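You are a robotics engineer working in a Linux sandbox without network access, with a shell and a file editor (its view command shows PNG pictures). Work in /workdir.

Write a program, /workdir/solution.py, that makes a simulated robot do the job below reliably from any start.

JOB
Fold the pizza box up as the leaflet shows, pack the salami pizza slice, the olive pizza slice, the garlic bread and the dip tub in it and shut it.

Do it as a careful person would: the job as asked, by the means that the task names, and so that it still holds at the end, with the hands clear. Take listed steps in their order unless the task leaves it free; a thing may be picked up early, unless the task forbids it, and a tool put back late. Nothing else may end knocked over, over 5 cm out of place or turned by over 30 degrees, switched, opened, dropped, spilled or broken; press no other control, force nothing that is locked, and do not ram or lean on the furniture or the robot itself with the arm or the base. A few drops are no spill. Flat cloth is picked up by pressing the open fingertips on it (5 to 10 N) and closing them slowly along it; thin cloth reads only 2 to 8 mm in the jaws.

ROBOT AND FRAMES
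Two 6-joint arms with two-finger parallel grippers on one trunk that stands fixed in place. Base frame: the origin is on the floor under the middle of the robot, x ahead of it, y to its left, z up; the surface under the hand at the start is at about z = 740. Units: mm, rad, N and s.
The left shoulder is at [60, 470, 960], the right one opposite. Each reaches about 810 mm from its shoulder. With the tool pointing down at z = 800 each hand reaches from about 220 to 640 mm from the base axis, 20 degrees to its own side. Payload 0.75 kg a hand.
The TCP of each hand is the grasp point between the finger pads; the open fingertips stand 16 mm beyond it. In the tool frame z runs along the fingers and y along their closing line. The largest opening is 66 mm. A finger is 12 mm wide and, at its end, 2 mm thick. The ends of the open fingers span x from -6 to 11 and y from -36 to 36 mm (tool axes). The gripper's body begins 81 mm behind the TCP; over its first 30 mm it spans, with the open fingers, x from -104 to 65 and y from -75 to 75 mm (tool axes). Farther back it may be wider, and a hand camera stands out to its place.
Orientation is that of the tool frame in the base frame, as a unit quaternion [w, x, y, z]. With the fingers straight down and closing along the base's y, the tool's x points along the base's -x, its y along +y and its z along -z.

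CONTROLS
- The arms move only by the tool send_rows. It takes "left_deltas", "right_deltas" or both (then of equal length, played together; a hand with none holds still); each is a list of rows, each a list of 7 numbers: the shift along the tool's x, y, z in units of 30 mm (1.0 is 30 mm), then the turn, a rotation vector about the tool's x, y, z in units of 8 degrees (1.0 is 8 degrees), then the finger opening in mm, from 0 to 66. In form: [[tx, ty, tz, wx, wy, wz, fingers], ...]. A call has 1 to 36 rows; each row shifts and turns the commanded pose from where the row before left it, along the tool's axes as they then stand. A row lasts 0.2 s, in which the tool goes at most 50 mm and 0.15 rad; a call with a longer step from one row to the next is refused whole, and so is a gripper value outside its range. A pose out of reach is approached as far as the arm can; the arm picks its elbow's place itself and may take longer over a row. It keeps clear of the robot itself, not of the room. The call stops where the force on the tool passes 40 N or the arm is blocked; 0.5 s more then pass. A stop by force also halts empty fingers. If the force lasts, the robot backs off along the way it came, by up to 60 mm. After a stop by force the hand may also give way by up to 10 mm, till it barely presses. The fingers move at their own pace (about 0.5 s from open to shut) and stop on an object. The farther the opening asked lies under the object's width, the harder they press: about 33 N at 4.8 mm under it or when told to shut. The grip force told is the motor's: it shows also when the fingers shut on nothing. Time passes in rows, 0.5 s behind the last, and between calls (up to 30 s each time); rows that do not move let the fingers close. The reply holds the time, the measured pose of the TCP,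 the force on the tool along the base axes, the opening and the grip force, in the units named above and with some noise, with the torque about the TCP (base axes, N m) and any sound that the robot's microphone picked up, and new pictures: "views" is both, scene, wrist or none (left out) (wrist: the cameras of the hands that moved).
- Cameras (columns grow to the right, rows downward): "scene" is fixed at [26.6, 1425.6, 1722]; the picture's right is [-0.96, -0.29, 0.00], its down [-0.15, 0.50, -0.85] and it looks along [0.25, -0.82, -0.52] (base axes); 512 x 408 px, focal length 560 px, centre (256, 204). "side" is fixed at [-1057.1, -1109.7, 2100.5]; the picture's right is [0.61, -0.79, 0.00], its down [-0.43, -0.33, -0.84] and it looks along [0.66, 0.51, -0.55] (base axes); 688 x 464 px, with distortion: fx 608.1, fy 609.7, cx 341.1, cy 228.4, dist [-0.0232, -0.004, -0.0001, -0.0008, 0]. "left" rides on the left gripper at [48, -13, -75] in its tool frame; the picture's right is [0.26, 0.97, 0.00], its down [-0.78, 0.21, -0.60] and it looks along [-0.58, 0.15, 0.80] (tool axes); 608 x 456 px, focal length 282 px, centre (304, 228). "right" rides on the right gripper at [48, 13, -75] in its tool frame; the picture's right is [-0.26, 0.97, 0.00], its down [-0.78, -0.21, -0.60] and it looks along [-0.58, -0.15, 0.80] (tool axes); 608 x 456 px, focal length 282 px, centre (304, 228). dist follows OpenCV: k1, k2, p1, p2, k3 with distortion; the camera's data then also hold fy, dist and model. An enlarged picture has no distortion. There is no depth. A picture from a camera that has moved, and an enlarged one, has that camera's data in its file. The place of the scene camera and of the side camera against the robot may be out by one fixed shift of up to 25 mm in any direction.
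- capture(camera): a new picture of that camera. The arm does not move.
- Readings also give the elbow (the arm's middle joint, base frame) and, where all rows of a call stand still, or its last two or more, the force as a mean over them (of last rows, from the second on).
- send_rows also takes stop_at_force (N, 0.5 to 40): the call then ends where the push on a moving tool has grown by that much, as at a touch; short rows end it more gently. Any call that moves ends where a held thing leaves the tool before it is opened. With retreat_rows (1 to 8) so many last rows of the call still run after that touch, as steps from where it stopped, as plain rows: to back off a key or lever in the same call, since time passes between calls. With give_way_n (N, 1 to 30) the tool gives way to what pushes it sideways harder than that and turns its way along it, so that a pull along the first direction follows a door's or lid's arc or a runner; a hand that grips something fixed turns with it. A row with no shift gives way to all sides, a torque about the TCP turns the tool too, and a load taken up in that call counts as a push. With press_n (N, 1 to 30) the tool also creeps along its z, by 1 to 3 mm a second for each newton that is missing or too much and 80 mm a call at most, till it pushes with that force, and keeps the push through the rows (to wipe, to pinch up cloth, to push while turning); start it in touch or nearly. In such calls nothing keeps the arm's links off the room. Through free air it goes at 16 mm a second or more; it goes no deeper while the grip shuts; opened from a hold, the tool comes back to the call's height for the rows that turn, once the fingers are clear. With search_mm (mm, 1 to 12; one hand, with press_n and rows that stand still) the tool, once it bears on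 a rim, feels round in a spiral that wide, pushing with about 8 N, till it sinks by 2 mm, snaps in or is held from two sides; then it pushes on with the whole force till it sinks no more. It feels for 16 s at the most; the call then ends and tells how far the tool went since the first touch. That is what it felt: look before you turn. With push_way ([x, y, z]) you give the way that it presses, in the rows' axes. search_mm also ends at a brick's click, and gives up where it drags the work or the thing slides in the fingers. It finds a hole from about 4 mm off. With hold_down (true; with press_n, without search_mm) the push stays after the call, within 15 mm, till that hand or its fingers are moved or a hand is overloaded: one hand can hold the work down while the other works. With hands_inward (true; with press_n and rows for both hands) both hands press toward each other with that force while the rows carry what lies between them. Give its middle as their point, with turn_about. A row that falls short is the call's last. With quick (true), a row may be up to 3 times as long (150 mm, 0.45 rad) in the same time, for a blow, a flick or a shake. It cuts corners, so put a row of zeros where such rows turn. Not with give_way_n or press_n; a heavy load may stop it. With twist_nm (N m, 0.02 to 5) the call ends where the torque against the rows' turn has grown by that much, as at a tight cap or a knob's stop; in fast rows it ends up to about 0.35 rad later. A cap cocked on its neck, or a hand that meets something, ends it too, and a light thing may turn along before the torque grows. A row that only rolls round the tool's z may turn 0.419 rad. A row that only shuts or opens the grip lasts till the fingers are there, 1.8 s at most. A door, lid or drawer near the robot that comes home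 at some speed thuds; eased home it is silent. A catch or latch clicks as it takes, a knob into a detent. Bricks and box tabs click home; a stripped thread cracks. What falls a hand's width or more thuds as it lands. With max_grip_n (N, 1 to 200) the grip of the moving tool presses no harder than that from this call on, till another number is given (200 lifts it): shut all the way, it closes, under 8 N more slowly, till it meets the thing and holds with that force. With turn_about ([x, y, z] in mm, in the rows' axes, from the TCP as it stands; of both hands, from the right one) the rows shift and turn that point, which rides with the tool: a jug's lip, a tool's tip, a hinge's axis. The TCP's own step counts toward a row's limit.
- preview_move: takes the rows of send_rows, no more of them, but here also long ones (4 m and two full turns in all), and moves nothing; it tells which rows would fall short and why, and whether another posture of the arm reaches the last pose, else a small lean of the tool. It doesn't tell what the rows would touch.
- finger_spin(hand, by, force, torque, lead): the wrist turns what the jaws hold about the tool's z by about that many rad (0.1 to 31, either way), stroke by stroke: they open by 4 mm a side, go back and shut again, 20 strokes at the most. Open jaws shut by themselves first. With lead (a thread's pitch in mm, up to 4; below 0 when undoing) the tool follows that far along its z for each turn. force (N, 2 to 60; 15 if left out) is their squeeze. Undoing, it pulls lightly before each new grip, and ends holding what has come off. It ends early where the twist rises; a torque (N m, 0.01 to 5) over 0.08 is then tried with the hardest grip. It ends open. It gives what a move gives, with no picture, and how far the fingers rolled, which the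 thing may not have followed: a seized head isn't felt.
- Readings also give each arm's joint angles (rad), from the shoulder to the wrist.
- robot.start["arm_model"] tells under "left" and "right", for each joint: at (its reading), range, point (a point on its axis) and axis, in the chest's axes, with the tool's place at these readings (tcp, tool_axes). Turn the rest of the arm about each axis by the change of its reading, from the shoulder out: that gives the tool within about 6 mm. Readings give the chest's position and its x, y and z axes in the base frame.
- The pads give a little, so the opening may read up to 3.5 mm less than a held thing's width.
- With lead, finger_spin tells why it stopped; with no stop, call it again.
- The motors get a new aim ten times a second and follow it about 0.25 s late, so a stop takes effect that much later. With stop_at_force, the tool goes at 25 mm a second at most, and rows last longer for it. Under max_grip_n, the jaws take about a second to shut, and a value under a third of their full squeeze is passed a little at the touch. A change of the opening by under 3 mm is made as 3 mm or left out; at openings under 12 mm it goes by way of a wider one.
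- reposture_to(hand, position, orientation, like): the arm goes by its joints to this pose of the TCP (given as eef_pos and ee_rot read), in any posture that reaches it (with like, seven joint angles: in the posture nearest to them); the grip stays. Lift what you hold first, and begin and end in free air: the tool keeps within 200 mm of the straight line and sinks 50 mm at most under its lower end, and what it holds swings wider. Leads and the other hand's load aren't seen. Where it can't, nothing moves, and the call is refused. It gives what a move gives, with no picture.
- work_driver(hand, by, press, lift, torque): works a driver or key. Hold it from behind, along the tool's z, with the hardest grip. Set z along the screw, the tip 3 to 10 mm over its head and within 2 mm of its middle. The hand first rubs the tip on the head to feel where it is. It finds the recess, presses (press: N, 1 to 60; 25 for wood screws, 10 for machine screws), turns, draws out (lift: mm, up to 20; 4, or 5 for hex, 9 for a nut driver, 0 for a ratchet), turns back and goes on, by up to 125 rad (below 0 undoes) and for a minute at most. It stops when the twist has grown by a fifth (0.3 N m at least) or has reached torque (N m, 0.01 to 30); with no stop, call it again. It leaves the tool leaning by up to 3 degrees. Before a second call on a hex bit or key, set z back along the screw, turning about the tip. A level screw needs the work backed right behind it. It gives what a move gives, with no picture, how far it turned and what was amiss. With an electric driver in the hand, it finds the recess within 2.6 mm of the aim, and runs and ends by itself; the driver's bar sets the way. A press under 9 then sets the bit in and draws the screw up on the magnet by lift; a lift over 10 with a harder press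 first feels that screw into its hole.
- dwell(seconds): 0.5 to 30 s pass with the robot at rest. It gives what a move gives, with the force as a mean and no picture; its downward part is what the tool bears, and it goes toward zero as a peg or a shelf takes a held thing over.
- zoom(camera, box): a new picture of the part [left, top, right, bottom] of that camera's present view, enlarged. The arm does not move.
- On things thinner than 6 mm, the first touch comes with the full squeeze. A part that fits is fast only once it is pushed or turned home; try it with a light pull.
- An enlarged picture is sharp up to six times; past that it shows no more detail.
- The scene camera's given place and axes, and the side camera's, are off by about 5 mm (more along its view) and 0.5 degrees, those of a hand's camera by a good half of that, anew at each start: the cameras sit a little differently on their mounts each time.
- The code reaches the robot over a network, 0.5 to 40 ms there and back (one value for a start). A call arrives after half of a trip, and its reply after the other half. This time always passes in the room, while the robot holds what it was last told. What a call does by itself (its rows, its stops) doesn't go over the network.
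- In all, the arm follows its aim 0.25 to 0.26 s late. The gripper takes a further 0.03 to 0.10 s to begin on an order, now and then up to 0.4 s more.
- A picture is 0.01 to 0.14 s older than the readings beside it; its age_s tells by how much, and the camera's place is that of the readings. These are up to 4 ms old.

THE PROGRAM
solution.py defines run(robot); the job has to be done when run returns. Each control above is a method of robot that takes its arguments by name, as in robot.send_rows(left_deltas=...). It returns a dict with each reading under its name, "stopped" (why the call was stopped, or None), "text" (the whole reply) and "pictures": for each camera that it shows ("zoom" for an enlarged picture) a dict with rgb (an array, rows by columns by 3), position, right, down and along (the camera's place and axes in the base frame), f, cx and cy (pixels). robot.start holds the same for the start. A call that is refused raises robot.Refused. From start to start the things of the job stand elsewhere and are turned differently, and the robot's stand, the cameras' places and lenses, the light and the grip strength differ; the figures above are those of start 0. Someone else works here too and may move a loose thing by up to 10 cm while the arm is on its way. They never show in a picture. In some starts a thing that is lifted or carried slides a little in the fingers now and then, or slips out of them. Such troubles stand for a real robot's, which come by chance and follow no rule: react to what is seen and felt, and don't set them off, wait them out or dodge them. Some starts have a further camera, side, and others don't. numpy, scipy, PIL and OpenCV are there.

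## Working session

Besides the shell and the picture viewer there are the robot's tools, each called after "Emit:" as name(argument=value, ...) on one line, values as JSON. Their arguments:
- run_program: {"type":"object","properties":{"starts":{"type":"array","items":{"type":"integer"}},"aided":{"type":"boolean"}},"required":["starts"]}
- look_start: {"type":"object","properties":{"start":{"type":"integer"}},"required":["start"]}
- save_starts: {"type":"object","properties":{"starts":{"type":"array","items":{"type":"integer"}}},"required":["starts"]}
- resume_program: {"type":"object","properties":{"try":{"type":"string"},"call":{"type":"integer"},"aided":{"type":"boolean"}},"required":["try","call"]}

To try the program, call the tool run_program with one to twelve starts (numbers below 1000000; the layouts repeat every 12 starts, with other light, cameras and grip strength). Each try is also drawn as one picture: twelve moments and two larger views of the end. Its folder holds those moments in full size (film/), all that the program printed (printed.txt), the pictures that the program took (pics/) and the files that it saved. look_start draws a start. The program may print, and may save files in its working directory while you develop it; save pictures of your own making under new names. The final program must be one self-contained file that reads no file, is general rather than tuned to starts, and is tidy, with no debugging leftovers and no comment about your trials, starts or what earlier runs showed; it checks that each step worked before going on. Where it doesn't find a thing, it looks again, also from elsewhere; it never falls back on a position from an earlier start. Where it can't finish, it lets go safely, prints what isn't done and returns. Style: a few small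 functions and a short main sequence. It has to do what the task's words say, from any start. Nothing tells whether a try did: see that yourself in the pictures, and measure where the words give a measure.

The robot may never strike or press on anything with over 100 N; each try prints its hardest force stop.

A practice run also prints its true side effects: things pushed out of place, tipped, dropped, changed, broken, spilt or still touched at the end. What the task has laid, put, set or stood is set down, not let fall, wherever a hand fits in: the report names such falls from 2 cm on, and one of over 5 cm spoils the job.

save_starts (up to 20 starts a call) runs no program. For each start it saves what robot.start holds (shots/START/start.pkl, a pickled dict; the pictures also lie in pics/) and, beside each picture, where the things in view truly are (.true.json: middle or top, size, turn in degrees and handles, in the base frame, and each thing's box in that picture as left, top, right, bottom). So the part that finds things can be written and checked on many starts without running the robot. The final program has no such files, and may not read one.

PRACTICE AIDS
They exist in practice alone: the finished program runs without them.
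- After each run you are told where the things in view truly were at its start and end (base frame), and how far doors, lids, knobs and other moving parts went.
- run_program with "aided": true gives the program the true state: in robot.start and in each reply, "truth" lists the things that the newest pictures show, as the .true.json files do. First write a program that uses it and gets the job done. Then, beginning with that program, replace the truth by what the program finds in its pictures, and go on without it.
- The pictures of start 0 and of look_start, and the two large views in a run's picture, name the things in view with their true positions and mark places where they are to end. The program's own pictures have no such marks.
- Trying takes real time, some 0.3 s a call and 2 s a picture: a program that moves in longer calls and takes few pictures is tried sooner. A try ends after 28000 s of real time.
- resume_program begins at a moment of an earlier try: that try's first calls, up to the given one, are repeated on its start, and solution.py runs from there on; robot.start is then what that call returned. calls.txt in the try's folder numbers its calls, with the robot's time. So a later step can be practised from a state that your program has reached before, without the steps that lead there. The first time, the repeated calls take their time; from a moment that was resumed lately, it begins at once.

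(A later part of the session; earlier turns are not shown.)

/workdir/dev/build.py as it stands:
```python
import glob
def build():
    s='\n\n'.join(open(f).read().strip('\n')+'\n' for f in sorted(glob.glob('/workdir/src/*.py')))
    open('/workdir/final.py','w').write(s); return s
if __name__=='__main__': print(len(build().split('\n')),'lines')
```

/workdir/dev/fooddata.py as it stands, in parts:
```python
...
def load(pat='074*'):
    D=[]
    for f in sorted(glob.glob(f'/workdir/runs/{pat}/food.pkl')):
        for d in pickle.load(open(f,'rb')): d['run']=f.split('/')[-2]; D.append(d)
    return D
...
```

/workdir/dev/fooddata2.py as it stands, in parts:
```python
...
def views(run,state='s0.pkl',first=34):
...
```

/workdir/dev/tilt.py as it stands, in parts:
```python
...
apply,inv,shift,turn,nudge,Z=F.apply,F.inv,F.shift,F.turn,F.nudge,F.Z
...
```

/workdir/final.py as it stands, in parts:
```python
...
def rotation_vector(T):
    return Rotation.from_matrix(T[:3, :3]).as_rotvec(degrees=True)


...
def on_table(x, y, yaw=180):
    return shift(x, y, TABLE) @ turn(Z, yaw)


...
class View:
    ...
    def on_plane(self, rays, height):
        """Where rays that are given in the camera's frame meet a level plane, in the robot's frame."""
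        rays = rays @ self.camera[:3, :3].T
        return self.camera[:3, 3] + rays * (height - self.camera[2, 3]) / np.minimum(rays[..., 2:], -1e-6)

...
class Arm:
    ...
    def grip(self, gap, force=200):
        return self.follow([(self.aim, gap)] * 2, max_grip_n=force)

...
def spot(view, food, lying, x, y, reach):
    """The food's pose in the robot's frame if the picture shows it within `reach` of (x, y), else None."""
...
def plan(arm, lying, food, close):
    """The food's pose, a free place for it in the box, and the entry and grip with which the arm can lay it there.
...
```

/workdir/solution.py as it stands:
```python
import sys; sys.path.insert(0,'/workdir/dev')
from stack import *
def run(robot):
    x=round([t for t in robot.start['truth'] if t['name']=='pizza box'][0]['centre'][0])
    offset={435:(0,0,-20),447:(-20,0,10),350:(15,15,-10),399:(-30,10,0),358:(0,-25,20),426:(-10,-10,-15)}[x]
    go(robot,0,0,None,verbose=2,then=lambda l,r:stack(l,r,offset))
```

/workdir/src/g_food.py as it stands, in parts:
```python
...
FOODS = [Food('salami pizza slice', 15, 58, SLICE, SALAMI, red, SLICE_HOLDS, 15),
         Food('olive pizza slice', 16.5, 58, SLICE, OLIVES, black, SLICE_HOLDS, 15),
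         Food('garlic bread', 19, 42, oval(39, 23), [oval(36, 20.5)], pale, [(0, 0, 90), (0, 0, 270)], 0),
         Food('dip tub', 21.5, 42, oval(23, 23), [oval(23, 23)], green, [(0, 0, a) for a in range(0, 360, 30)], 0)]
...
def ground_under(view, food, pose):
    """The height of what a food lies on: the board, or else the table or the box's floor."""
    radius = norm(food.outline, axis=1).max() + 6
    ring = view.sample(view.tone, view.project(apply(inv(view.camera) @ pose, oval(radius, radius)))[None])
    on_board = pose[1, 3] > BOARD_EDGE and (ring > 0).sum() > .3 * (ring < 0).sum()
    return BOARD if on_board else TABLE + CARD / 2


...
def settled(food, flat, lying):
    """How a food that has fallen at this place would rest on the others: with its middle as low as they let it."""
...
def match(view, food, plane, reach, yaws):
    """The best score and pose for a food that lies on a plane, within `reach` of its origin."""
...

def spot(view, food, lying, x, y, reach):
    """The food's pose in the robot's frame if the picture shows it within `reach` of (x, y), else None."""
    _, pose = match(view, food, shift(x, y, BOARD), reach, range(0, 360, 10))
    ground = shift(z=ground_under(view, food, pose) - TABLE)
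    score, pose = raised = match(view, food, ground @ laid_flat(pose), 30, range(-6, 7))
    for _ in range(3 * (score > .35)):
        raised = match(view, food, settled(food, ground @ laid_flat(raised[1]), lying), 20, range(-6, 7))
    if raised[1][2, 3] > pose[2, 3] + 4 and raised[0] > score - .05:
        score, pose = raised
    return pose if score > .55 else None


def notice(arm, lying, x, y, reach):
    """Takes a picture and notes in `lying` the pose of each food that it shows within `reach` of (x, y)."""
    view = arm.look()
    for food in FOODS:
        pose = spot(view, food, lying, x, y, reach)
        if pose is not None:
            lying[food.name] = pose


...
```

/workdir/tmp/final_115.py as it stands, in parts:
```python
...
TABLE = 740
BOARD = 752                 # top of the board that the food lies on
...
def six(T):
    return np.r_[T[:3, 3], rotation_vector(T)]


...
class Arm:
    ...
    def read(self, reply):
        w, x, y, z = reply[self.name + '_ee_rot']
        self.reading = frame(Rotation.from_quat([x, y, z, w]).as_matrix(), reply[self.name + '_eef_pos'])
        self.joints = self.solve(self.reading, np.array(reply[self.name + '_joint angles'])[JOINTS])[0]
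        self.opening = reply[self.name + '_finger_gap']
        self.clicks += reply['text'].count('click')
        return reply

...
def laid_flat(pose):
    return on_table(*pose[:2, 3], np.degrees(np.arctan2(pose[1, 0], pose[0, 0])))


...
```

```bash
cd /workdir && export OMP_NUM_THREADS=1 OPENBLAS_NUM_THREADS=1; cat > dev/cyc.py <<'EOF'
import sys; sys.path.insert(0,'/workdir/dev')
from tilt import *
run=sys.argv[1]
left=pickle.load(open(f'/workdir/runs/{run}/s0.pkl','rb'))[0]; left.box.pose=F.on_table(345,30)
lying={}; n=0; food=F.FOODS[0]; stacked=0
for k,v,tool,things in views(run,first=30):
    c=v.on_plane(np.array([0,-.35,1.]),765); near=tool[2,3]<900
    args=(*lying[food.name][:2,3],110) if near and food.name in lying else (470,210,290)
    if near and not stacked: args=(*c[:2],110)
    for f in F.FOODS:
        p=F.spot(v,f,lying,*args)
        if p is not None: lying[f.name]=p
    if food.name in lying and lying[food.name][2,3]>760:
        stacked+=1; left.target=tool; txt=''
        for close in (False,True):
            w=F.plan(left,lying,food,close)
            if w is None: txt+=' none'; continue
            T=w.start@w.entry; txt+=f" | l{np.degrees(np.arctan2(w.grip[1,1],w.grip[0,1])):.0f} p{np.degrees(np.arcsin(w.grip[2,0])):.0f} r{np.degrees(np.arcsin(w.grip[2,1])):.0f} turn{F.norm(F.rotation_vector(F.inv(left.aim)@T)):.0f}"
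        print(k,f'z{tool[2,3]-740:.0f}',{a[:3]:(*np.round(b[:3,3]).astype(int).tolist(),int(F.six(b)[5])) for a,b in lying.items()},txt,flush=True)
        if stacked>=5: break
EOF
(timeout 80 python3 -u dev/cyc.py 125_start112 > tmp/a.txt 2>&1 & timeout 80 python3 -u dev/cyc.py 125_start120 > tmp/b.txt 2>&1; wait); cat tmp/a.txt tmp/b.txt
```

```text
85 z104 {'gar': (501, 269, 752, 128), 'dip': (436, 227, 752, 69), 'oli': (580, 317, 752, 31), 'sal': (587, 308, 770, 78)}  | l-48 p0 r0 turn37 | l-48 p0 r0 turn37
87 z187 {'gar': (501, 269, 752, 128), 'dip': (434, 227, 752, 95), 'oli': (580, 317, 752, 31), 'sal': (587, 308, 770, 78)}  | l-48 p0 r0 turn30 | l-48 p0 r0 turn30
90 z126 {'gar': (501, 269, 752, 128), 'dip': (434, 227, 752, 95), 'oli': (580, 317, 752, 31), 'sal': (587, 313, 770, -161)}  | l-132 p0 r0 turn1 | l-132 p0 r0 turn1
92 z87 {'gar': (501, 269, 752, 128), 'dip': (434, 227, 752, 95), 'oli': (580, 317, 752, 31), 'sal': (586, 308, 770, 75)}  | l-48 p0 r0 turn40 | l-48 p0 r0 turn40
95 z128 {'gar': (500, 270, 752, 129), 'dip': (434, 227, 752, 95), 'oli': (580, 317, 752, 31), 'sal': (587, 311, 770, -161)}  | l-132 p0 r0 turn38 | l-132 p0 r0 turn38
127 z102 {'gar': (422, 290, 752, 122), 'dip': (352, 252, 752, 136), 'sal': (516, 328, 770, 71), 'oli': (507, 325, 752, 24)}  | l48 p0 r0 turn56 | l48 p0 r0 turn56
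129 z189 {'gar': (422, 290, 752, 122), 'dip': (352, 252, 752, 136), 'sal': (516, 328, 770, 71), 'oli': (507, 325, 752, 24)}  | l48 p0 r0 turn120 | l48 p0 r0 turn120
132 z128 {'gar': (424, 290, 752, 120), 'dip': (352, 252, 752, 136), 'sal': (517, 332, 770, -166), 'oli': (507, 325, 752, 24)}  | l-132 p0 r0 turn35 | l-132 p0 r0 turn35
134 z127 {'gar': (424, 290, 752, 120), 'dip': (352, 252, 752, 136), 'sal': (517, 333, 770, -166), 'oli': (507, 325, 752, 24)}  | l-132 p0 r0 turn0 | l-132 p0 r0 turn0
136 z88 {'gar': (424, 290, 752, 120), 'dip': (352, 252, 752, 136), 'sal': (516, 328, 770, 73), 'oli': (507, 325, 752, 24)}  | l-48 p0 r0 turn37 | l-48 p0 r0 turn37
```

```bash
cd /workdir && export OMP_NUM_THREADS=1 OPENBLAS_NUM_THREADS=1; python3 - <<'EOF'
p='src/g_food.py'; s=open(p).read()
old=s[s.index('def spot'):s.index('def notice')]
new='''def spot(view, food, lying, x, y, reach):
    """The food's pose in the robot's frame if the picture shows it within `reach` of (x, y), else None."""
    def closer(pose, neighbours):
        for yaws in (all_round, nearby, nearby):
            score, pose = match(view, food, settled(food, ground @ laid_flat(pose), neighbours), 25, yaws)
        return score, pose

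    all_round, nearby = range(0, 360, 10), range(-6, 7)
    score, rough = match(view, food, shift(x, y, BOARD), reach, all_round)
    if score > .25:
        ground = shift(z=ground_under(view, food, rough) - TABLE)
        (score, pose), (raised_score, raised) = closer(rough, {}), closer(rough, lying)
        if raised[2, 3] > pose[2, 3] + 4 and raised_score > score - .05:
            score, pose = raised_score, raised
    return pose if score > .55 else None


'''
s=s.replace(old,new); open(p,'w').write(s)
EOF
python3 dev/build.py; (timeout 80 python3 -u dev/cyc.py 125_start112 > tmp/a.txt 2>&1 & timeout 80 python3 -u dev/cyc.py 125_start120 > tmp/b.txt 2>&1; wait); cat tmp/a.txt tmp/b.txt
cat > dev/cmp.py <<'EOF'
import sys; sys.path.insert(0,'/workdir/dev')
from tilt import *
import types,time
O=types.ModuleType('old'); exec(open('/workdir/tmp/final_115.py').read(),O.__dict__)
for run in sys.argv[2:]:
    import glob
    ks=sorted(int(os.path.basename(f).split('_')[0]) for f in glob.glob(f'/workdir/runs/{run}/pics/*left.json'))
    lying={}; n=0; print('\n'+run[-3:],end=': '); t=0
    for k,v,tool,things in views(run,first=ks[-int(sys.argv[1])]):
        c=v.on_plane(np.array([0,-.35,1.]),765); near=tool[2,3]<960
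        args=(*c[:2],130) if near else (470,210,290); n+=1
        for food in F.FOODS:
            t0=time.time(); p=F.spot(v,food,lying,*args); t+=time.time()-t0; q=O.spot(v,O.FOODS[F.FOODS.index(food)],*args)
            if p is not None: lying[food.name]=p
            if p is None and q is None: continue
            if p is None or q is None: print(f"{k}{food.name[0]}:{'old' if p is None else 'new'}only{100*F.spot.score:.0f}",end=' '); continue
            d=F.six(F.inv(q)@p); yaw=0 if food.name[0]=='d' else (d[5]+90)%180-90 if food.name[0]=='g' else d[5]
            print('.' if F.norm(d[:3])<1.6 and abs(yaw)<3 else f"{k}{food.name[0]}{d[:3].round()}y{yaw:.0f}",end=' ')
    print(f'{t/n:.1f}s/pic')
EOF
ls -d runs/104_*; (timeout 100 python3 -u dev/cmp.py 24 104_start202 > tmp/a.txt 2>&1 & timeout 100 python3 -u dev/cmp.py 24 104_start205 > tmp/b.txt 2>&1; wait); cat tmp/a.txt tmp/b.txt
```

```text
1384 lines
85 z104 {'gar': (501, 269, 752, 129), 'dip': (436, 227, 752, 91), 'oli': (580, 317, 752, 30), 'sal': (587, 311, 770, -162)}  | l-132 p0 r0 turn12 | l-132 p0 r0 turn12
87 z187 {'gar': (501, 269, 752, 129), 'dip': (434, 227, 752, -82), 'oli': (580, 317, 752, 30), 'sal': (587, 311, 770, -162)}  | l-132 p0 r0 turn66 | l-132 p0 r0 turn66
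90 z126 {'gar': (501, 269, 752, 129), 'dip': (434, 227, 752, -82), 'oli': (580, 317, 752, 30), 'sal': (588, 312, 770, -161)}  | l-132 p0 r0 turn1 | l-132 p0 r0 turn1
92 z87 {'gar': (501, 269, 752, 129), 'dip': (434, 227, 752, -82), 'oli': (580, 317, 752, 30), 'sal': (587, 312, 770, -161)}  | l-132 p0 r0 turn1 | l-132 p0 r0 turn1
95 z128 {'gar': (500, 270, 752, -50), 'dip': (434, 227, 752, -82), 'oli': (580, 317, 752, 30), 'sal': (586, 311, 770, -163)}  | l-132 p0 r0 turn36 | l-132 p0 r0 turn36
127 z102 {'gar': (422, 290, 752, -57), 'dip': (352, 252, 752, 49), 'sal': (517, 332, 770, -166), 'oli': (507, 325, 752, 24)}  | l-132 p0 r0 turn1 | l-132 p0 r0 turn1
129 z189 {'gar': (422, 290, 752, -57), 'dip': (352, 252, 752, 49), 'sal': (517, 332, 770, -166), 'oli': (507, 325, 752, 24)}  | l-132 p0 r0 turn63 | l-132 p0 r0 turn63
134 z127 {'gar': (423, 290, 752, -60), 'dip': (352, 252, 752, 49), 'sal': (517, 332, 770, -166), 'oli': (507, 325, 752, 24)}  | l-132 p0 r0 turn0 | l-132 p0 r0 turn0
136 z88 {'gar': (423, 290, 752, -60), 'dip': (352, 252, 752, 49), 'sal': (517, 332, 770, -166), 'oli': (507, 325, 752, 24)}  | l-132 p0 r0 turn0 | l-132 p0 r0 turn0
140 z126 {'gar': (423, 290, 752, -60), 'dip': (352, 252, 752, 49), 'sal': (515, 334, 770, -166), 'oli': (507, 325, 752, 24)}  | l-132 p0 r0 turn58 | l-132 p0 r0 turn58
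runs/104_start107
runs/104_start20
runs/104_start202
runs/104_start203
runs/104_start204
runs/104_start205
runs/104_start206
runs/104_start207
runs/104_start208
runs/104_start209
runs/104_start21
runs/104_start9

202: . . . . . . . . . . . 1205s[ 2. -3.  0.]y5 . 1207s:newonly88 . . . . . . . . . . . 1260s:newonly56 . . . . 1262g:newonly90 . . 1263g:newonly90 . . . . . . . . 1291g:newonly90 1291d:newonly69 . . 1292g:newonly90 1292d:newonly69 . . 1295g:newonly90 1295d:newonly68 1.6s/pic

205: . . . . . . . . . . . . . . . . . . . . . . . . . . . . . . 1163g:newonly86 . . 1164g:newonly88 . . . . . . . . 1196g:newonly86 1196d:newonly61 . . 1197g:newonly88 1197d:newonly61 . . 1199g:newonly87 1.7s/pic
```

```bash
cd /workdir && python3 dev/build.py && awk 'length>120' final.py; python3 - <<'EOF'
import ast,builtins,collections
src=open('/workdir/final.py').read(); t=ast.parse(src)
names=collections.Counter(n.id for n in ast.walk(t) if isinstance(n,ast.Name) and isinstance(n.ctx,ast.Load))
attrs=collections.Counter(n.attr for n in ast.walk(t) if isinstance(n,ast.Attribute))
defs=[n.name for n in ast.walk(t) if isinstance(n,(ast.FunctionDef,ast.ClassDef))]
print('unused',[d for d in defs if not names[d] and not attrs[d]])
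bound=set(defs)|{n.id for n in ast.walk(t) if isinstance(n,ast.Name) and isinstance(n.ctx,ast.Store)}|{n.arg for n in ast.walk(t) if isinstance(n,ast.arg)}|{(a.asname or a.name) for n in ast.walk(t) if isinstance(n,(ast.Import,ast.ImportFrom)) for a in n.names}|set(dir(builtins))|{'reason'}
print('unbound',[n for n in names if n not in bound])
exec(compile(src,'f','exec'),{})
EOF
diff tmp/final_115.py final.py | grep '^>' | cut -c3- ; cp final.py solution.py; cp final.py tmp/final_126.py
```

```text
1384 lines
unused ['run', '__init__', '__init__']
unbound []
from scipy.optimize import least_squares, linprog
def park(arm):
    visit(arm, 370, 330 if arm.name == 'left' else -440, 260, 0)


                    (-16, 18, 0, 22)], float)    # fingertip from the front crease, lean of the fingers, opening
    return arm.grip(0, 8) and arm.opening > 7       # the fingers then hold both walls
        arm.follow([(pose(-11, z), 26) for z in (16, 16, *ramp(16, low, 4))], max_grip_n=200)
    arm.grip(30 if arm.clicks >= 2 else OPEN)       # a wall that is not fast springs open
def depth_in(outline, points):
    """How far each point lies within an outline, seen from above."""
    return np.array([cv2.pointPolygonTest(np.float32(outline[:, :2]), point[:2].tolist(), True) for point in points])


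def settled(food, flat, lying):
    """How a food that has fallen at this place would rest on the others: with its middle as low as they let it."""
    points = np.array(list(product(range(-42, 43, 4), repeat=2)))
    points = points[depth_in(food.outline, points) > 0]
    heights = np.zeros(len(points))
    for other in FOODS:
        if other is not food and other.name in lying and lying[other.name][2, 3] <= BOARD:
            outline = apply(inv(flat) @ lying[other.name], other.outline)
            heights[depth_in(outline, points) > 2] = outline[0, 2] + other.top + 2
    rows = np.c_[points, np.ones(len(points))]
    x_slope, y_slope, height = linprog(rows.mean(0), -rows, -heights, bounds=[(-.6, .6), (-.6, .6), (0, None)]).x
    return flat @ nudge([0, 0, height, *np.degrees(np.arctan([y_slope, -x_slope])), 0])


def match(view, food, plane, reach, yaws):
    """The best score and pose for a food that lies on a plane, within `reach` of its origin."""
    steps = np.arange(-reach - 45, reach + 46)
    pixels = view.project(apply(inv(view.camera) @ plane, np.dstack(np.meshgrid(steps, steps, food.top))))
    tint = food.tint(*cv2.split(view.sample(view.rgb, pixels) + 1e-3))
    found = [(cv2.minMaxLoc(cv2.matchTemplate(tint, stencil(food, yaw), cv2.TM_CCORR)), yaw) for yaw in yaws]
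    (_, score, _, place), yaw = max(found, key=lambda f: f[0][1])
    return score, plane @ shift(*np.subtract(place, reach)) @ turn(Z, yaw)

def spot(view, food, lying, x, y, reach):
    """The food's pose in the robot's frame if the picture shows it within `reach` of (x, y), else None."""
    def closer(pose, neighbours):
        for yaws in (all_round, nearby, nearby):
            score, pose = match(view, food, settled(food, ground @ laid_flat(pose), neighbours), 25, yaws)
        return score, pose

    all_round, nearby = range(0, 360, 10), range(-6, 7)
    score, rough = match(view, food, shift(x, y, BOARD), reach, all_round)
    if score > .25:
        ground = shift(z=ground_under(view, food, rough) - TABLE)
        (score, pose), (raised_score, raised) = closer(rough, {}), closer(rough, lying)
        if raised[2, 3] > pose[2, 3] + 4 and raised_score > score - .05:
            score, pose = raised_score, raised
        pose = spot(view, food, lying, x, y, reach)
    """Whether all points lie beside or above the foods with these outlines."""
    return all((depth_in(outline, points[points[:, 2] < outline[:, 2].mean() + 20]) < -1).all() for outline in outlines)
    return not at_wall.any() and keep_off(fingers, outlines)
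            if keep_off(np.r_[[middle], outline + middle], outlines):
        fits = miss < .5 and has_room(start @ hand, OPEN - 6 * close, others)
        if fits and arm.manages([high, *start @ hand], joints):
    """One try at laying a food in the box; tells whether it was set down there and not lost on the way.

    If it has slid in the fingers, they keep higher so as not to land on it.
    """
    def lower(height, least):
        pose = shift(z=height) @ end @ grip
        there = arm.opening > least and bring(arm, between(arm.aim, pose), least)
        if there:
            arm.move(pose, within=2)
        return there

    held = held and bring(arm, [pose @ grip for pose in way_in(start, end)], loose) and lower(22, loose)
    if held:
        lower(1, firm)
    return held
    """Lays the foods in the box; where one can't be got at, the box is slid aside and the others come first.

    One that slips out of the fingers into the box is taken up again and set down, as long as it has tries left.
    """
    lying, order, tries = {}, list(FOODS), {food.name: 4 for food in FOODS}
    for _ in range(18):
        waiting = [food for food in order if tries[food.name] > 0 or not is_packed(left.box, lying, food)]
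        tries[food.name] -= 1
        if not way:
        elif put_in(left, lying, food, way):
            tries[food.name] = 0
```

Emit:
run_program(starts=[124,125,126,127,128,129,130,131,132,133,134,135])

```text
start 124: the program ran to its end; ended at 2750 s after 1877 calls; force stops 13, the hardest at 40 N; side effects: none; picture: runs/126_start124/film.png
truly, at the start (base frame, mm): pizza box middle [435.0, -149.0, 741.0], turned 158.0 degrees; salami pizza slice middle [653.0, 363.0, 762.0], turned -145.0 degrees; pizza box inside top [435.0, -150.0, 743.0], turned 158.0 degrees; olive pizza slice middle [583.0, 298.0, 762.0], turned 30.0 degrees; garlic bread middle [500.0, 257.0, 761.0], turned 128.0 degrees; dip tub middle [434.0, 215.0, 763.0], turned 122.0 degrees; pizza box right front ear middle [371.0, 14.0, 741.0], turned to -0.0 degrees (shut 90.0, open 0.0); pizza box right side middle [323.0, -104.0, 741.0], turned to 0.0 degrees (shut 90.0, open 0.0); pizza box front wall middle [482.0, -32.0, 741.0], turned to -0.0 degrees (shut 90.0, open 0.0); pizza box wall top middle [492.0, -7.0, 741.0], turned to -0.0 degrees (shut 90.0, open 0.0); pizza box right back ear middle [277.0, -220.0, 741.0], turned to 0.0 degrees (shut 90.0, open 0.0); pizza box inner wall middle [502.0, 18.0, 741.0], turned to 0.0 degrees (shut 90.0, open 0.0); pizza box back wall middle [388.0, -265.0, 741.0], turned to -0.0 degrees (shut 90.0, open 0.0); pizza box left front ear middle [595.0, -75.0, 741.0], turned to -0.0 degrees (shut 90.0, open 0.0); pizza board middle [554.0, 290.0, 746.0], turned 122.0 degrees; pizza box left side middle [547.0, -194.0, 741.0], turned to 0.0 degrees (shut 90.0, open 0.0)
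truly, at the end (base frame, mm): pizza box middle [340.0, 44.0, 741.0], turned -179.0 degrees; salami pizza slice middle [283.0, 90.0, 753.0], turned -134.0 degrees; pizza box inside top [340.0, 42.0, 743.0], turned -179.0 degrees; olive pizza slice middle [374.0, 91.0, 753.0], turned -132.0 degrees; garlic bread middle [298.0, -4.0, 752.0], turned -134.0 degrees; dip tub middle [379.0, 2.0, 754.0], turned -172.0 degrees; pizza box wall top middle [339.0, 142.0, 790.0], turned to 80.5 degrees (shut 90.0, open 0.0); pizza box front wall middle [339.0, 146.0, 766.0], turned to 89.5 degrees (shut 90.0, open 0.0); pizza box left front ear middle [406.0, 143.0, 766.0], turned to 89.6 degrees (shut 90.0, open 0.0); pizza box inner wall middle [339.0, 139.0, 767.0], turned to 98.5 degrees (shut 90.0, open 0.0); pizza box lid flap middle [339.0, 131.0, 763.0], turned to 100.4 degrees (shut 90.0, open 0.0); pizza board middle [547.0, 294.0, 746.0], turned 122.0 degrees; pizza box right front ear middle [271.0, 142.0, 766.0], turned to 89.6 degrees (shut 90.0, open 0.0); pizza box lid middle [340.0, 39.0, 786.0], turned to 91.8 degrees (shut 90.0, open 0.0); pizza box left side middle [437.0, 45.0, 766.0], turned to 89.4 degrees (shut 90.0, open 0.0); pizza box left lid wing middle [433.0, 43.0, 767.0], turned to 87.8 degrees (shut 90.0, open 0.0)
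truly, parts that move: pizza box right front ear turns from 90 (shut) to 0 (open) degrees: -0 at the start, -21.9 to 146.6 on the way, 89.6 at the end; pizza box right side turns from 90 (shut) to 0 (open) degrees: 0 at the start, 0 to 145.6 on the way, 89.4 at the end; pizza box front wall turns from 90 (shut) to 0 (open) degrees: -0 at the start, -2 to 90.5 on the way, 89.5 at the end; pizza box wall top turns from 90 (shut) to 0 (open) degrees: -0 at the start, -0.1 to 97.7 on the way, 80.5 at the end; pizza box right back ear turns from 90 (shut) to 0 (open) degrees: 0 at the start, -22.3 to 145.3 on the way, 89.8 at the end; pizza box inner wall turns from 90 (shut) to 0 (open) degrees: 0 at the start, -0.2 to 106.5 on the way, 98.5 at the end; pizza box back wall turns from 90 (shut) to 0 (open) degrees: -0 at the start, -2.5 to 90.5 on the way, 90.3 at the end; pizza box left front ear turns from 90 (shut) to 0 (open) degrees: -0 at the start, -20.4 to 146.1 on the way, 89.6 at the end

start 125: the program ran to its end; ended at 2378 s after 1597 calls; force stops 4, the hardest at 40 N; side effects: none; picture: runs/126_start125/film.png
truly, at the start (base frame, mm): pizza box middle [416.0, -127.0, 741.0], turned 154.0 degrees; salami pizza slice middle [603.0, 388.0, 762.0], turned -139.0 degrees; pizza box inside top [416.0, -129.0, 743.0], turned 154.0 degrees; olive pizza slice middle [539.0, 317.0, 762.0], turned 36.0 degrees; garlic bread middle [461.0, 268.0, 761.0], turned 134.0 degrees; dip tub middle [399.0, 220.0, 763.0], turned 128.0 degrees; pizza box right side middle [308.0, -75.0, 741.0], turned to 0.0 degrees (shut 90.0, open 0.0); pizza box right front ear middle [364.0, 40.0, 741.0], turned to -0.0 degrees (shut 90.0, open 0.0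); pizza box front wall middle [472.0, -14.0, 741.0], turned to -0.0 degrees (shut 90.0, open 0.0); pizza box wall top middle [484.0, 10.0, 741.0], turned to -0.0 degrees (shut 90.0, open 0.0); pizza box right back ear middle [253.0, -187.0, 741.0], turned to 0.0 degrees (shut 90.0, open 0.0); pizza box inner wall middle [495.0, 34.0, 741.0], turned to 0.0 degrees (shut 90.0, open 0.0); pizza box back wall middle [361.0, -241.0, 741.0], turned to -0.0 degrees (shut 90.0, open 0.0); pizza box left side middle [525.0, -180.0, 741.0], turned to 0.0 degrees (shut 90.0, open 0.0); pizza box left front ear middle [581.0, -66.0, 741.0], turned to -0.0 degrees (shut 90.0, open 0.0); pizza board middle [511.0, 306.0, 746.0], turned 128.0 degrees
truly, at the end (base frame, mm): pizza box middle [353.0, 26.0, 741.0], turned 178.0 degrees; salami pizza slice middle [302.0, 75.0, 753.0], turned -139.0 degrees; pizza box inside top [353.0, 24.0, 743.0], turned 178.0 degrees; olive pizza slice middle [388.0, 72.0, 753.0], turned -136.0 degrees; garlic bread middle [313.0, -18.0, 752.0], turned -137.0 degrees; dip tub middle [395.0, -21.0, 754.0], turned 122.0 degrees; pizza board middle [509.0, 306.0, 746.0], turned 128.0 degrees; pizza box wall top middle [356.0, 124.0, 790.0], turned to 80.2 degrees (shut 90.0, open 0.0); pizza box front wall middle [356.0, 128.0, 766.0], turned to 89.5 degrees (shut 90.0, open 0.0); pizza box inner wall middle [356.0, 121.0, 767.0], turned to 98.8 degrees (shut 90.0, open 0.0); pizza box left front ear middle [423.0, 122.0, 766.0], turned to 89.6 degrees (shut 90.0, open 0.0); pizza box right front ear middle [288.0, 126.0, 766.0], turned to 89.6 degrees (shut 90.0, open 0.0); pizza box lid flap middle [356.0, 113.0, 763.0], turned to 99.9 degrees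 (shut 90.0, open 0.0); pizza box lid middle [353.0, 21.0, 786.0], turned to 91.9 degrees (shut 90.0, open 0.0); pizza box left lid wing middle [446.0, 21.0, 767.0], turned to 87.8 degrees (shut 90.0, open 0.0); pizza box left side middle [450.0, 23.0, 766.0], turned to 89.4 degrees (shut 90.0, open 0.0)
truly, parts that move: pizza box right side turns from 90 (shut) to 0 (open) degrees: 0 at the start, 0 to 146.3 on the way, 89.4 at the end; pizza box right front ear turns from 90 (shut) to 0 (open) degrees: -0 at the start, -23.8 to 150 on the way, 89.6 at the end; pizza box front wall turns from 90 (shut) to 0 (open) degrees: -0 at the start, -2.2 to 90.5 on the way, 89.5 at the end; pizza box wall top turns from 90 (shut) to 0 (open) degrees: -0 at the start, -0.1 to 97.6 on the way, 80.2 at the end; pizza box right back ear turns from 90 (shut) to 0 (open) degrees: 0 at the start, -24.2 to 149.9 on the way, 89.7 at the end; pizza box inner wall turns from 90 (shut) to 0 (open) degrees: 0 at the start, -0.9 to 107.8 on the way, 98.8 at the end; pizza box back wall turns from 90 (shut) to 0 (open) degrees: -0 at the start, -2.5 to 90.5 on the way, 90.2 at the end; pizza box left side turns from 90 (shut) to 0 (open) degrees: 0 at the start, 0 to 143.7 on the way, 89.4 at the end

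start 126: the program ran to its end; ended at 2172 s after 1372 calls; force stops 3, the hardest at 40 N; side effects: none; picture: runs/126_start126/film.png
truly, at the start (base frame, mm): pizza box middle [447.0, -327.0, 741.0], turned -173.0 degrees; salami pizza slice middle [643.0, 251.0, 762.0], turned 166.0 degrees; pizza box inside top [448.0, -328.0, 743.0], turned -173.0 degrees; olive pizza slice middle [548.0, 261.0, 762.0], turned -19.0 degrees; garlic bread middle [463.0, 297.0, 761.0], turned 79.0 degrees; dip tub middle [388.0, 320.0, 763.0], turned 73.0 degrees; pizza box inner wall middle [424.0, -148.0, 741.0], turned to 0.0 degrees (shut 90.0, open 0.0); pizza box wall top middle [428.0, -175.0, 741.0], turned to -0.0 degrees (shut 90.0, open 0.0); pizza box right front ear middle [311.0, -216.0, 741.0], turned to -0.0 degrees (shut 90.0, open 0.0); pizza box front wall middle [431.0, -202.0, 741.0], turned to -0.0 degrees (shut 90.0, open 0.0); pizza box left front ear middle [550.0, -185.0, 741.0], turned to -0.0 degrees (shut 90.0, open 0.0); pizza box right side middle [328.0, -342.0, 741.0], turned to 0.0 degrees (shut 90.0, open 0.0); pizza board middle [523.0, 278.0, 746.0], turned 73.0 degrees; pizza box left side middle [567.0, -311.0, 741.0], turned to 0.0 degrees (shut 90.0, open 0.0)
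truly, at the end (base frame, mm): pizza box middle [337.0, 41.0, 741.0], turned -179.0 degrees; salami pizza slice middle [293.0, 88.0, 753.0], turned -121.0 degrees; pizza box inside top [337.0, 39.0, 743.0], turned -179.0 degrees; olive pizza slice middle [372.0, 90.0, 753.0], turned -131.0 degrees; garlic bread middle [297.0, -2.0, 752.0], turned -134.0 degrees; dip tub middle [376.0, -2.0, 754.0], turned 146.0 degrees; pizza box wall top middle [336.0, 139.0, 790.0], turned to 81.2 degrees (shut 90.0, open 0.0); pizza board middle [523.0, 278.0, 746.0], turned 73.0 degrees; pizza box left front ear middle [403.0, 140.0, 766.0], turned to 89.6 degrees (shut 90.0, open 0.0); pizza box front wall middle [336.0, 143.0, 766.0], turned to 89.5 degrees (shut 90.0, open 0.0); pizza box inner wall middle [336.0, 136.0, 767.0], turned to 97.9 degrees (shut 90.0, open 0.0); pizza box lid flap middle [336.0, 130.0, 763.0], turned to 95.7 degrees (shut 90.0, open 0.0); pizza box right front ear middle [268.0, 138.0, 766.0], turned to 89.6 degrees (shut 90.0, open 0.0); pizza box lid middle [337.0, 36.0, 786.0], turned to 91.8 degrees (shut 90.0, open 0.0); pizza box left side middle [434.0, 42.0, 766.0], turned to 89.4 degrees (shut 90.0, open 0.0); pizza box left lid wing middle [430.0, 40.0, 767.0], turned to 87.8 degrees (shut 90.0, open 0.0)
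truly, parts that move: pizza box inner wall turns from 90 (shut) to 0 (open) degrees: 0 at the start, -0.9 to 109.2 on the way, 97.9 at the end; pizza box wall top turns from 90 (shut) to 0 (open) degrees: -0 at the start, -0.1 to 98.1 on the way, 81.2 at the end; pizza box right front ear turns from 90 (shut) to 0 (open) degrees: -0 at the start, -17.6 to 148.8 on the way, 89.6 at the end; pizza box front wall turns from 90 (shut) to 0 (open) degrees: -0 at the start, -1.7 to 90.5 on the way, 89.5 at the end; pizza box left front ear turns from 90 (shut) to 0 (open) degrees: -0 at the start, -17.9 to 145 on the way, 89.6 at the end; pizza box right side turns from 90 (shut) to 0 (open) degrees: 0 at the start, 0 to 144.1 on the way, 89.4 at the end; pizza box left side turns from 90 (shut) to 0 (open) degrees: 0 at the start, 0 to 144.1 on the way, 89.4 at the end; pizza box right back ear turns from 90 (shut) to 0 (open) degrees: 0 at the start, -18 to 149 on the way, 89.7 at the end

start 127: the program ran to its end; ended at 1444 s after 890 calls; force stops 1, the hardest at 43 N; side effects: none; picture: runs/126_start127/film.png
truly, at the start (base frame, mm): pizza box middle [350.0, -73.0, 741.0], turned 171.0 degrees; salami pizza slice middle [418.0, 274.0, 762.0], turned -13.0 degrees; pizza box inside top [350.0, -74.0, 743.0], turned 171.0 degrees; olive pizza slice middle [513.0, 265.0, 762.0], turned 162.0 degrees; garlic bread middle [598.0, 231.0, 761.0], turned -100.0 degrees; dip tub middle [673.0, 209.0, 763.0], turned -106.0 degrees; pizza board middle [538.0, 249.0, 746.0], turned -106.0 degrees; pizza box right side middle [231.0, -54.0, 741.0], turned to 0.0 degrees (shut 90.0, open 0.0); pizza box right front ear middle [250.0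, 72.0, 741.0], turned to -0.0 degrees (shut 90.0, open 0.0); pizza box front wall middle [369.0, 52.0, 741.0], turned to -0.0 degrees (shut 90.0, open 0.0); pizza box right back ear middle [212.0, -178.0, 741.0], turned to 0.0 degrees (shut 90.0, open 0.0); pizza box back wall middle [331.0, -197.0, 741.0], turned to -0.0 degrees (shut 90.0, open 0.0); pizza box wall top middle [373.0, 79.0, 741.0], turned to -0.0 degrees (shut 90.0, open 0.0); pizza box inner wall middle [377.0, 105.0, 741.0], turned to 0.0 degrees (shut 90.0, open 0.0); pizza box left side middle [469.0, -91.0, 741.0], turned to 0.0 degrees (shut 90.0, open 0.0); pizza box left front ear middle [488.0, 35.0, 741.0], turned to -0.0 degrees (shut 90.0, open 0.0)
truly, at the end (base frame, mm): pizza box middle [389.0, -49.0, 742.0], turned -179.0 degrees; salami pizza slice middle [418.0, 274.0, 762.0], turned -13.0 degrees; pizza box inside top [389.0, -51.0, 743.0], turned -179.0 degrees; olive pizza slice middle [513.0, 265.0, 762.0], turned 162.0 degrees; garlic bread middle [598.0, 231.0, 761.0], turned -100.0 degrees; dip tub middle [673.0, 209.0, 763.0], turned -106.0 degrees; pizza box lid flap middle [393.0, -411.0, 742.0], turned to 0.3 degrees (shut 90.0, open 0.0); pizza box lid middle [392.0, -295.0, 741.0], turned to 0.0 degrees (shut 90.0, open 0.0); pizza box right lid wing middle [281.0, -299.0, 742.0], turned to 0.2 degrees (shut 90.0, open 0.0); pizza board middle [538.0, 249.0, 746.0], turned -106.0 degrees; pizza box left lid wing middle [502.0, -297.0, 742.0], turned to 0.2 degrees (shut 90.0, open 0.0); pizza box wall top middle [388.0, 82.0, 783.0], turned to 35.4 degrees (shut 90.0, open 0.0); pizza box inner wall middle [388.0, 60.0, 795.0], turned to 71.9 degrees (shut 90.0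, open 0.0); pizza box front wall middle [388.0, 67.0, 761.0], turned to 52.3 degrees (shut 90.0, open 0.0); pizza box back wall middle [390.0, -175.0, 742.0], turned to -0.0 degrees (shut 90.0, open 0.0); pizza box right front ear middle [319.0, 50.0, 767.0], turned to 86.8 degrees (shut 90.0, open 0.0)
truly, parts that move: pizza box right side turns from 90 (shut) to 0 (open) degrees: 0 at the start, 0 to 146.2 on the way, 86.2 at the end; pizza box right front ear turns from 90 (shut) to 0 (open) degrees: -0 at the start, -23.1 to 150.3 on the way, 86.8 at the end; pizza box front wall turns from 90 (shut) to 0 (open) degrees: -0 at the start, -1.4 to 90.6 on the way, 52.3 at the end; pizza box right back ear turns from 90 (shut) to 0 (open) degrees: 0 at the start, -23.5 to 149.4 on the way, 84.9 at the end; pizza box back wall turns from 90 (shut) to 0 (open) degrees: -0 at the start, -3 to 1.8 on the way, -0 at the end; pizza box wall top turns from 90 (shut) to 0 (open) degrees: -0 at the start, -0.2 to 63.4 on the way, 35.4 at the end; pizza box inner wall turns from 90 (shut) to 0 (open) degrees: 0 at the start, -0.3 to 121.6 on the way, 71.9 at the end; pizza box left side turns from 90 (shut) to 0 (open) degrees: 0 at the start, 0 to 145.4 on the way, 86.2 at the end
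Stopped because the tabs of the front wall did not click in. Not done: rolling the front wall, folding up the flaps of the lid, raising the back wall, packing the food, shutting the lid

start 128: the program ran to its end; ended at 2155 s after 1381 calls; force stops 0; side effects: none; picture: runs/126_start128/film.png
truly, at the start (base frame, mm): pizza box middle [399.0, -27.0, 741.0], turned -175.0 degrees; salami pizza slice middle [669.0, 290.0, 762.0], turned -174.0 degrees; pizza box inside top [400.0, -28.0, 743.0], turned -175.0 degrees; olive pizza slice middle [577.0, 267.0, 762.0], turned 1.0 degrees; garlic bread middle [485.0, 272.0, 761.0], turned 99.0 degrees; dip tub middle [407.0, 268.0, 763.0], turned 93.0 degrees; pizza box right side middle [279.0, -37.0, 741.0], turned to 0.0 degrees (shut 90.0, open 0.0); pizza box back wall middle [410.0, -152.0, 741.0], turned to -0.0 degrees (shut 90.0, open 0.0); pizza box right back ear middle [290.0, -162.0, 741.0], turned to 0.0 degrees (shut 90.0, open 0.0); pizza board middle [547.0, 275.0, 746.0], turned 93.0 degrees; pizza box inner wall middle [384.0, 153.0, 741.0], turned to 0.0 degrees (shut 90.0, open 0.0); pizza box front wall middle [388.0, 99.0, 741.0], turned to -0.0 degrees (shut 90.0, open 0.0); pizza box right front ear middle [268.0, 90.0, 741.0], turned to -0.0 degrees (shut 90.0, open 0.0); pizza box left side middle [520.0, -16.0, 741.0], turned to 0.0 degrees (shut 90.0, open 0.0); pizza box wall top middle [386.0, 126.0, 741.0], turned to 0.0 degrees (shut 90.0, open 0.0); pizza box left back ear middle [530.0, -141.0, 741.0], turned to 0.0 degrees (shut 90.0, open 0.0)
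truly, at the end (base frame, mm): pizza box middle [345.0, 41.0, 741.0], turned -179.0 degrees; salami pizza slice middle [292.0, 87.0, 753.0], turned -133.0 degrees; pizza box inside top [345.0, 39.0, 743.0], turned -179.0 degrees; olive pizza slice middle [375.0, 89.0, 753.0], turned -134.0 degrees; garlic bread middle [305.0, -4.0, 752.0], turned -133.0 degrees; dip tub middle [386.0, -1.0, 754.0], turned 170.0 degrees; pizza box wall top middle [344.0, 139.0, 790.0], turned to 81.2 degrees (shut 90.0, open 0.0); pizza box front wall middle [344.0, 143.0, 766.0], turned to 89.5 degrees (shut 90.0, open 0.0); pizza box left front ear middle [411.0, 140.0, 766.0], turned to 89.6 degrees (shut 90.0, open 0.0); pizza box inner wall middle [344.0, 136.0, 767.0], turned to 97.9 degrees (shut 90.0, open 0.0); pizza board middle [546.0, 276.0, 746.0], turned 93.0 degrees; pizza box lid flap middle [344.0, 128.0, 763.0], turned to 101.1 degrees (shut 90.0, open 0.0); pizza box right front ear middle [276.0, 138.0, 766.0], turned to 89.6 degrees (shut 90.0, open 0.0); pizza box lid middle [345.0, 36.0, 786.0], turned to 91.9 degrees (shut 90.0, open 0.0); pizza box left side middle [442.0, 42.0, 766.0], turned to 89.4 degrees (shut 90.0, open 0.0); pizza box left lid wing middle [438.0, 40.0, 767.0], turned to 87.8 degrees (shut 90.0, open 0.0)
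truly, parts that move: pizza box right side turns from 90 (shut) to 0 (open) degrees: 0 at the start, 0 to 145.6 on the way, 89.4 at the end; pizza box back wall turns from 90 (shut) to 0 (open) degrees: -0 at the start, -2.5 to 90.5 on the way, 90.3 at the end; pizza box right back ear turns from 90 (shut) to 0 (open) degrees: 0 at the start, -21.9 to 149.3 on the way, 89.8 at the end; pizza box inner wall turns from 90 (shut) to 0 (open) degrees: 0 at the start, -0.8 to 104.3 on the way, 97.9 at the end; pizza box front wall turns from 90 (shut) to 0 (open) degrees: -0 at the start, -4.7 to 90.5 on the way, 89.5 at the end; pizza box right front ear turns from 90 (shut) to 0 (open) degrees: -0 at the start, -21.5 to 149.4 on the way, 89.6 at the end; pizza box left side turns from 90 (shut) to 0 (open) degrees: 0 at the start, 0 to 145.4 on the way, 89.4 at the end; pizza box wall top turns from 90 (shut) to 0 (open) degrees: 0 at the start, -0.2 to 98 on the way, 81.2 at the end

start 129: the program ran to its end; ended at 2206 s after 1406 calls; force stops 2, the hardest at 43 N; side effects: none; picture: runs/126_start129/film.png
truly, at the start (base frame, mm): pizza box middle [313.0, -106.0, 741.0], turned 143.0 degrees; salami pizza slice middle [485.0, 385.0, 762.0], turned -142.0 degrees; pizza box inside top [312.0, -107.0, 743.0], turned 143.0 degrees; olive pizza slice middle [419.0, 316.0, 762.0], turned 33.0 degrees; garlic bread middle [339.0, 271.0, 761.0], turned 131.0 degrees; dip tub middle [275.0, 226.0, 763.0], turned 125.0 degrees; pizza board middle [390.0, 307.0, 746.0], turned 125.0 degrees; pizza box right side middle [217.0, -33.0, 741.0], turned to 0.0 degrees (shut 90.0, open 0.0); pizza box right front ear middle [294.0, 69.0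, 741.0], turned to 0.0 degrees (shut 90.0, open 0.0); pizza box front wall middle [389.0, -5.0, 741.0], turned to -0.0 degrees (shut 90.0, open 0.0); pizza box wall top middle [406.0, 17.0, 741.0], turned to -0.0 degrees (shut 90.0, open 0.0); pizza box inner wall middle [422.0, 38.0, 741.0], turned to -0.0 degrees (shut 90.0, open 0.0); pizza box right back ear middle [142.0, -133.0, 741.0], turned to 0.0 degrees (shut 90.0, open 0.0); pizza box back wall middle [238.0, -206.0, 741.0], turned to -0.0 degrees (shut 90.0, open 0.0); pizza box left side middle [410.0, -178.0, 741.0], turned to 0.0 degrees (shut 90.0, open 0.0); pizza box left front ear middle [486.0, -76.0, 741.0], turned to -0.0 degrees (shut 90.0, open 0.0)
truly, at the end (base frame, mm): pizza box middle [345.0, 38.0, 741.0], turned 179.0 degrees; salami pizza slice middle [294.0, 89.0, 753.0], turned -137.0 degrees; pizza box inside top [345.0, 36.0, 743.0], turned 179.0 degrees; olive pizza slice middle [377.0, 85.0, 753.0], turned -134.0 degrees; garlic bread middle [305.0, -4.0, 752.0], turned -137.0 degrees; dip tub middle [384.0, -7.0, 754.0], turned -53.0 degrees; pizza board middle [390.0, 307.0, 746.0], turned 125.0 degrees; pizza box wall top middle [346.0, 137.0, 790.0], turned to 80.5 degrees (shut 90.0, open 0.0); pizza box front wall middle [346.0, 140.0, 766.0], turned to 89.5 degrees (shut 90.0, open 0.0); pizza box inner wall middle [346.0, 133.0, 767.0], turned to 98.6 degrees (shut 90.0, open 0.0); pizza box left front ear middle [414.0, 135.0, 766.0], turned to 89.6 degrees (shut 90.0, open 0.0); pizza box lid flap middle [346.0, 125.0, 763.0], turned to 100.2 degrees (shut 90.0, open 0.0); pizza box right front ear middle [279.0, 138.0, 766.0], turned to 89.6 degrees (shut 90.0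, open 0.0); pizza box lid middle [344.0, 33.0, 786.0], turned to 91.9 degrees (shut 90.0, open 0.0); pizza box left side middle [441.0, 37.0, 766.0], turned to 89.4 degrees (shut 90.0, open 0.0); pizza box left lid wing middle [437.0, 34.0, 767.0], turned to 87.8 degrees (shut 90.0, open 0.0)
truly, parts that move: pizza box right side turns from 90 (shut) to 0 (open) degrees: 0 at the start, 0 to 145.9 on the way, 89.4 at the end; pizza box right front ear turns from 90 (shut) to 0 (open) degrees: 0 at the start, -22.7 to 146.8 on the way, 89.6 at the end; pizza box front wall turns from 90 (shut) to 0 (open) degrees: -0 at the start, -2.2 to 90.5 on the way, 89.5 at the end; pizza box wall top turns from 90 (shut) to 0 (open) degrees: -0 at the start, -0.2 to 97.4 on the way, 80.5 at the end; pizza box inner wall turns from 90 (shut) to 0 (open) degrees: -0 at the start, -0.9 to 109 on the way, 98.6 at the end; pizza box right back ear turns from 90 (shut) to 0 (open) degrees: 0 at the start, -23.1 to 148.2 on the way, 89.7 at the end; pizza box back wall turns from 90 (shut) to 0 (open) degrees: -0 at the start, -2.5 to 90.2 on the way, 90.2 at the end; pizza box left side turns from 90 (shut) to 0 (open) degrees: 0 at the start, 0 to 145.2 on the way, 89.4 at the end

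start 130: the program ran to its end; ended at 1917 s after 1181 calls; force stops 0; side effects: none; picture: runs/126_start130/film.png
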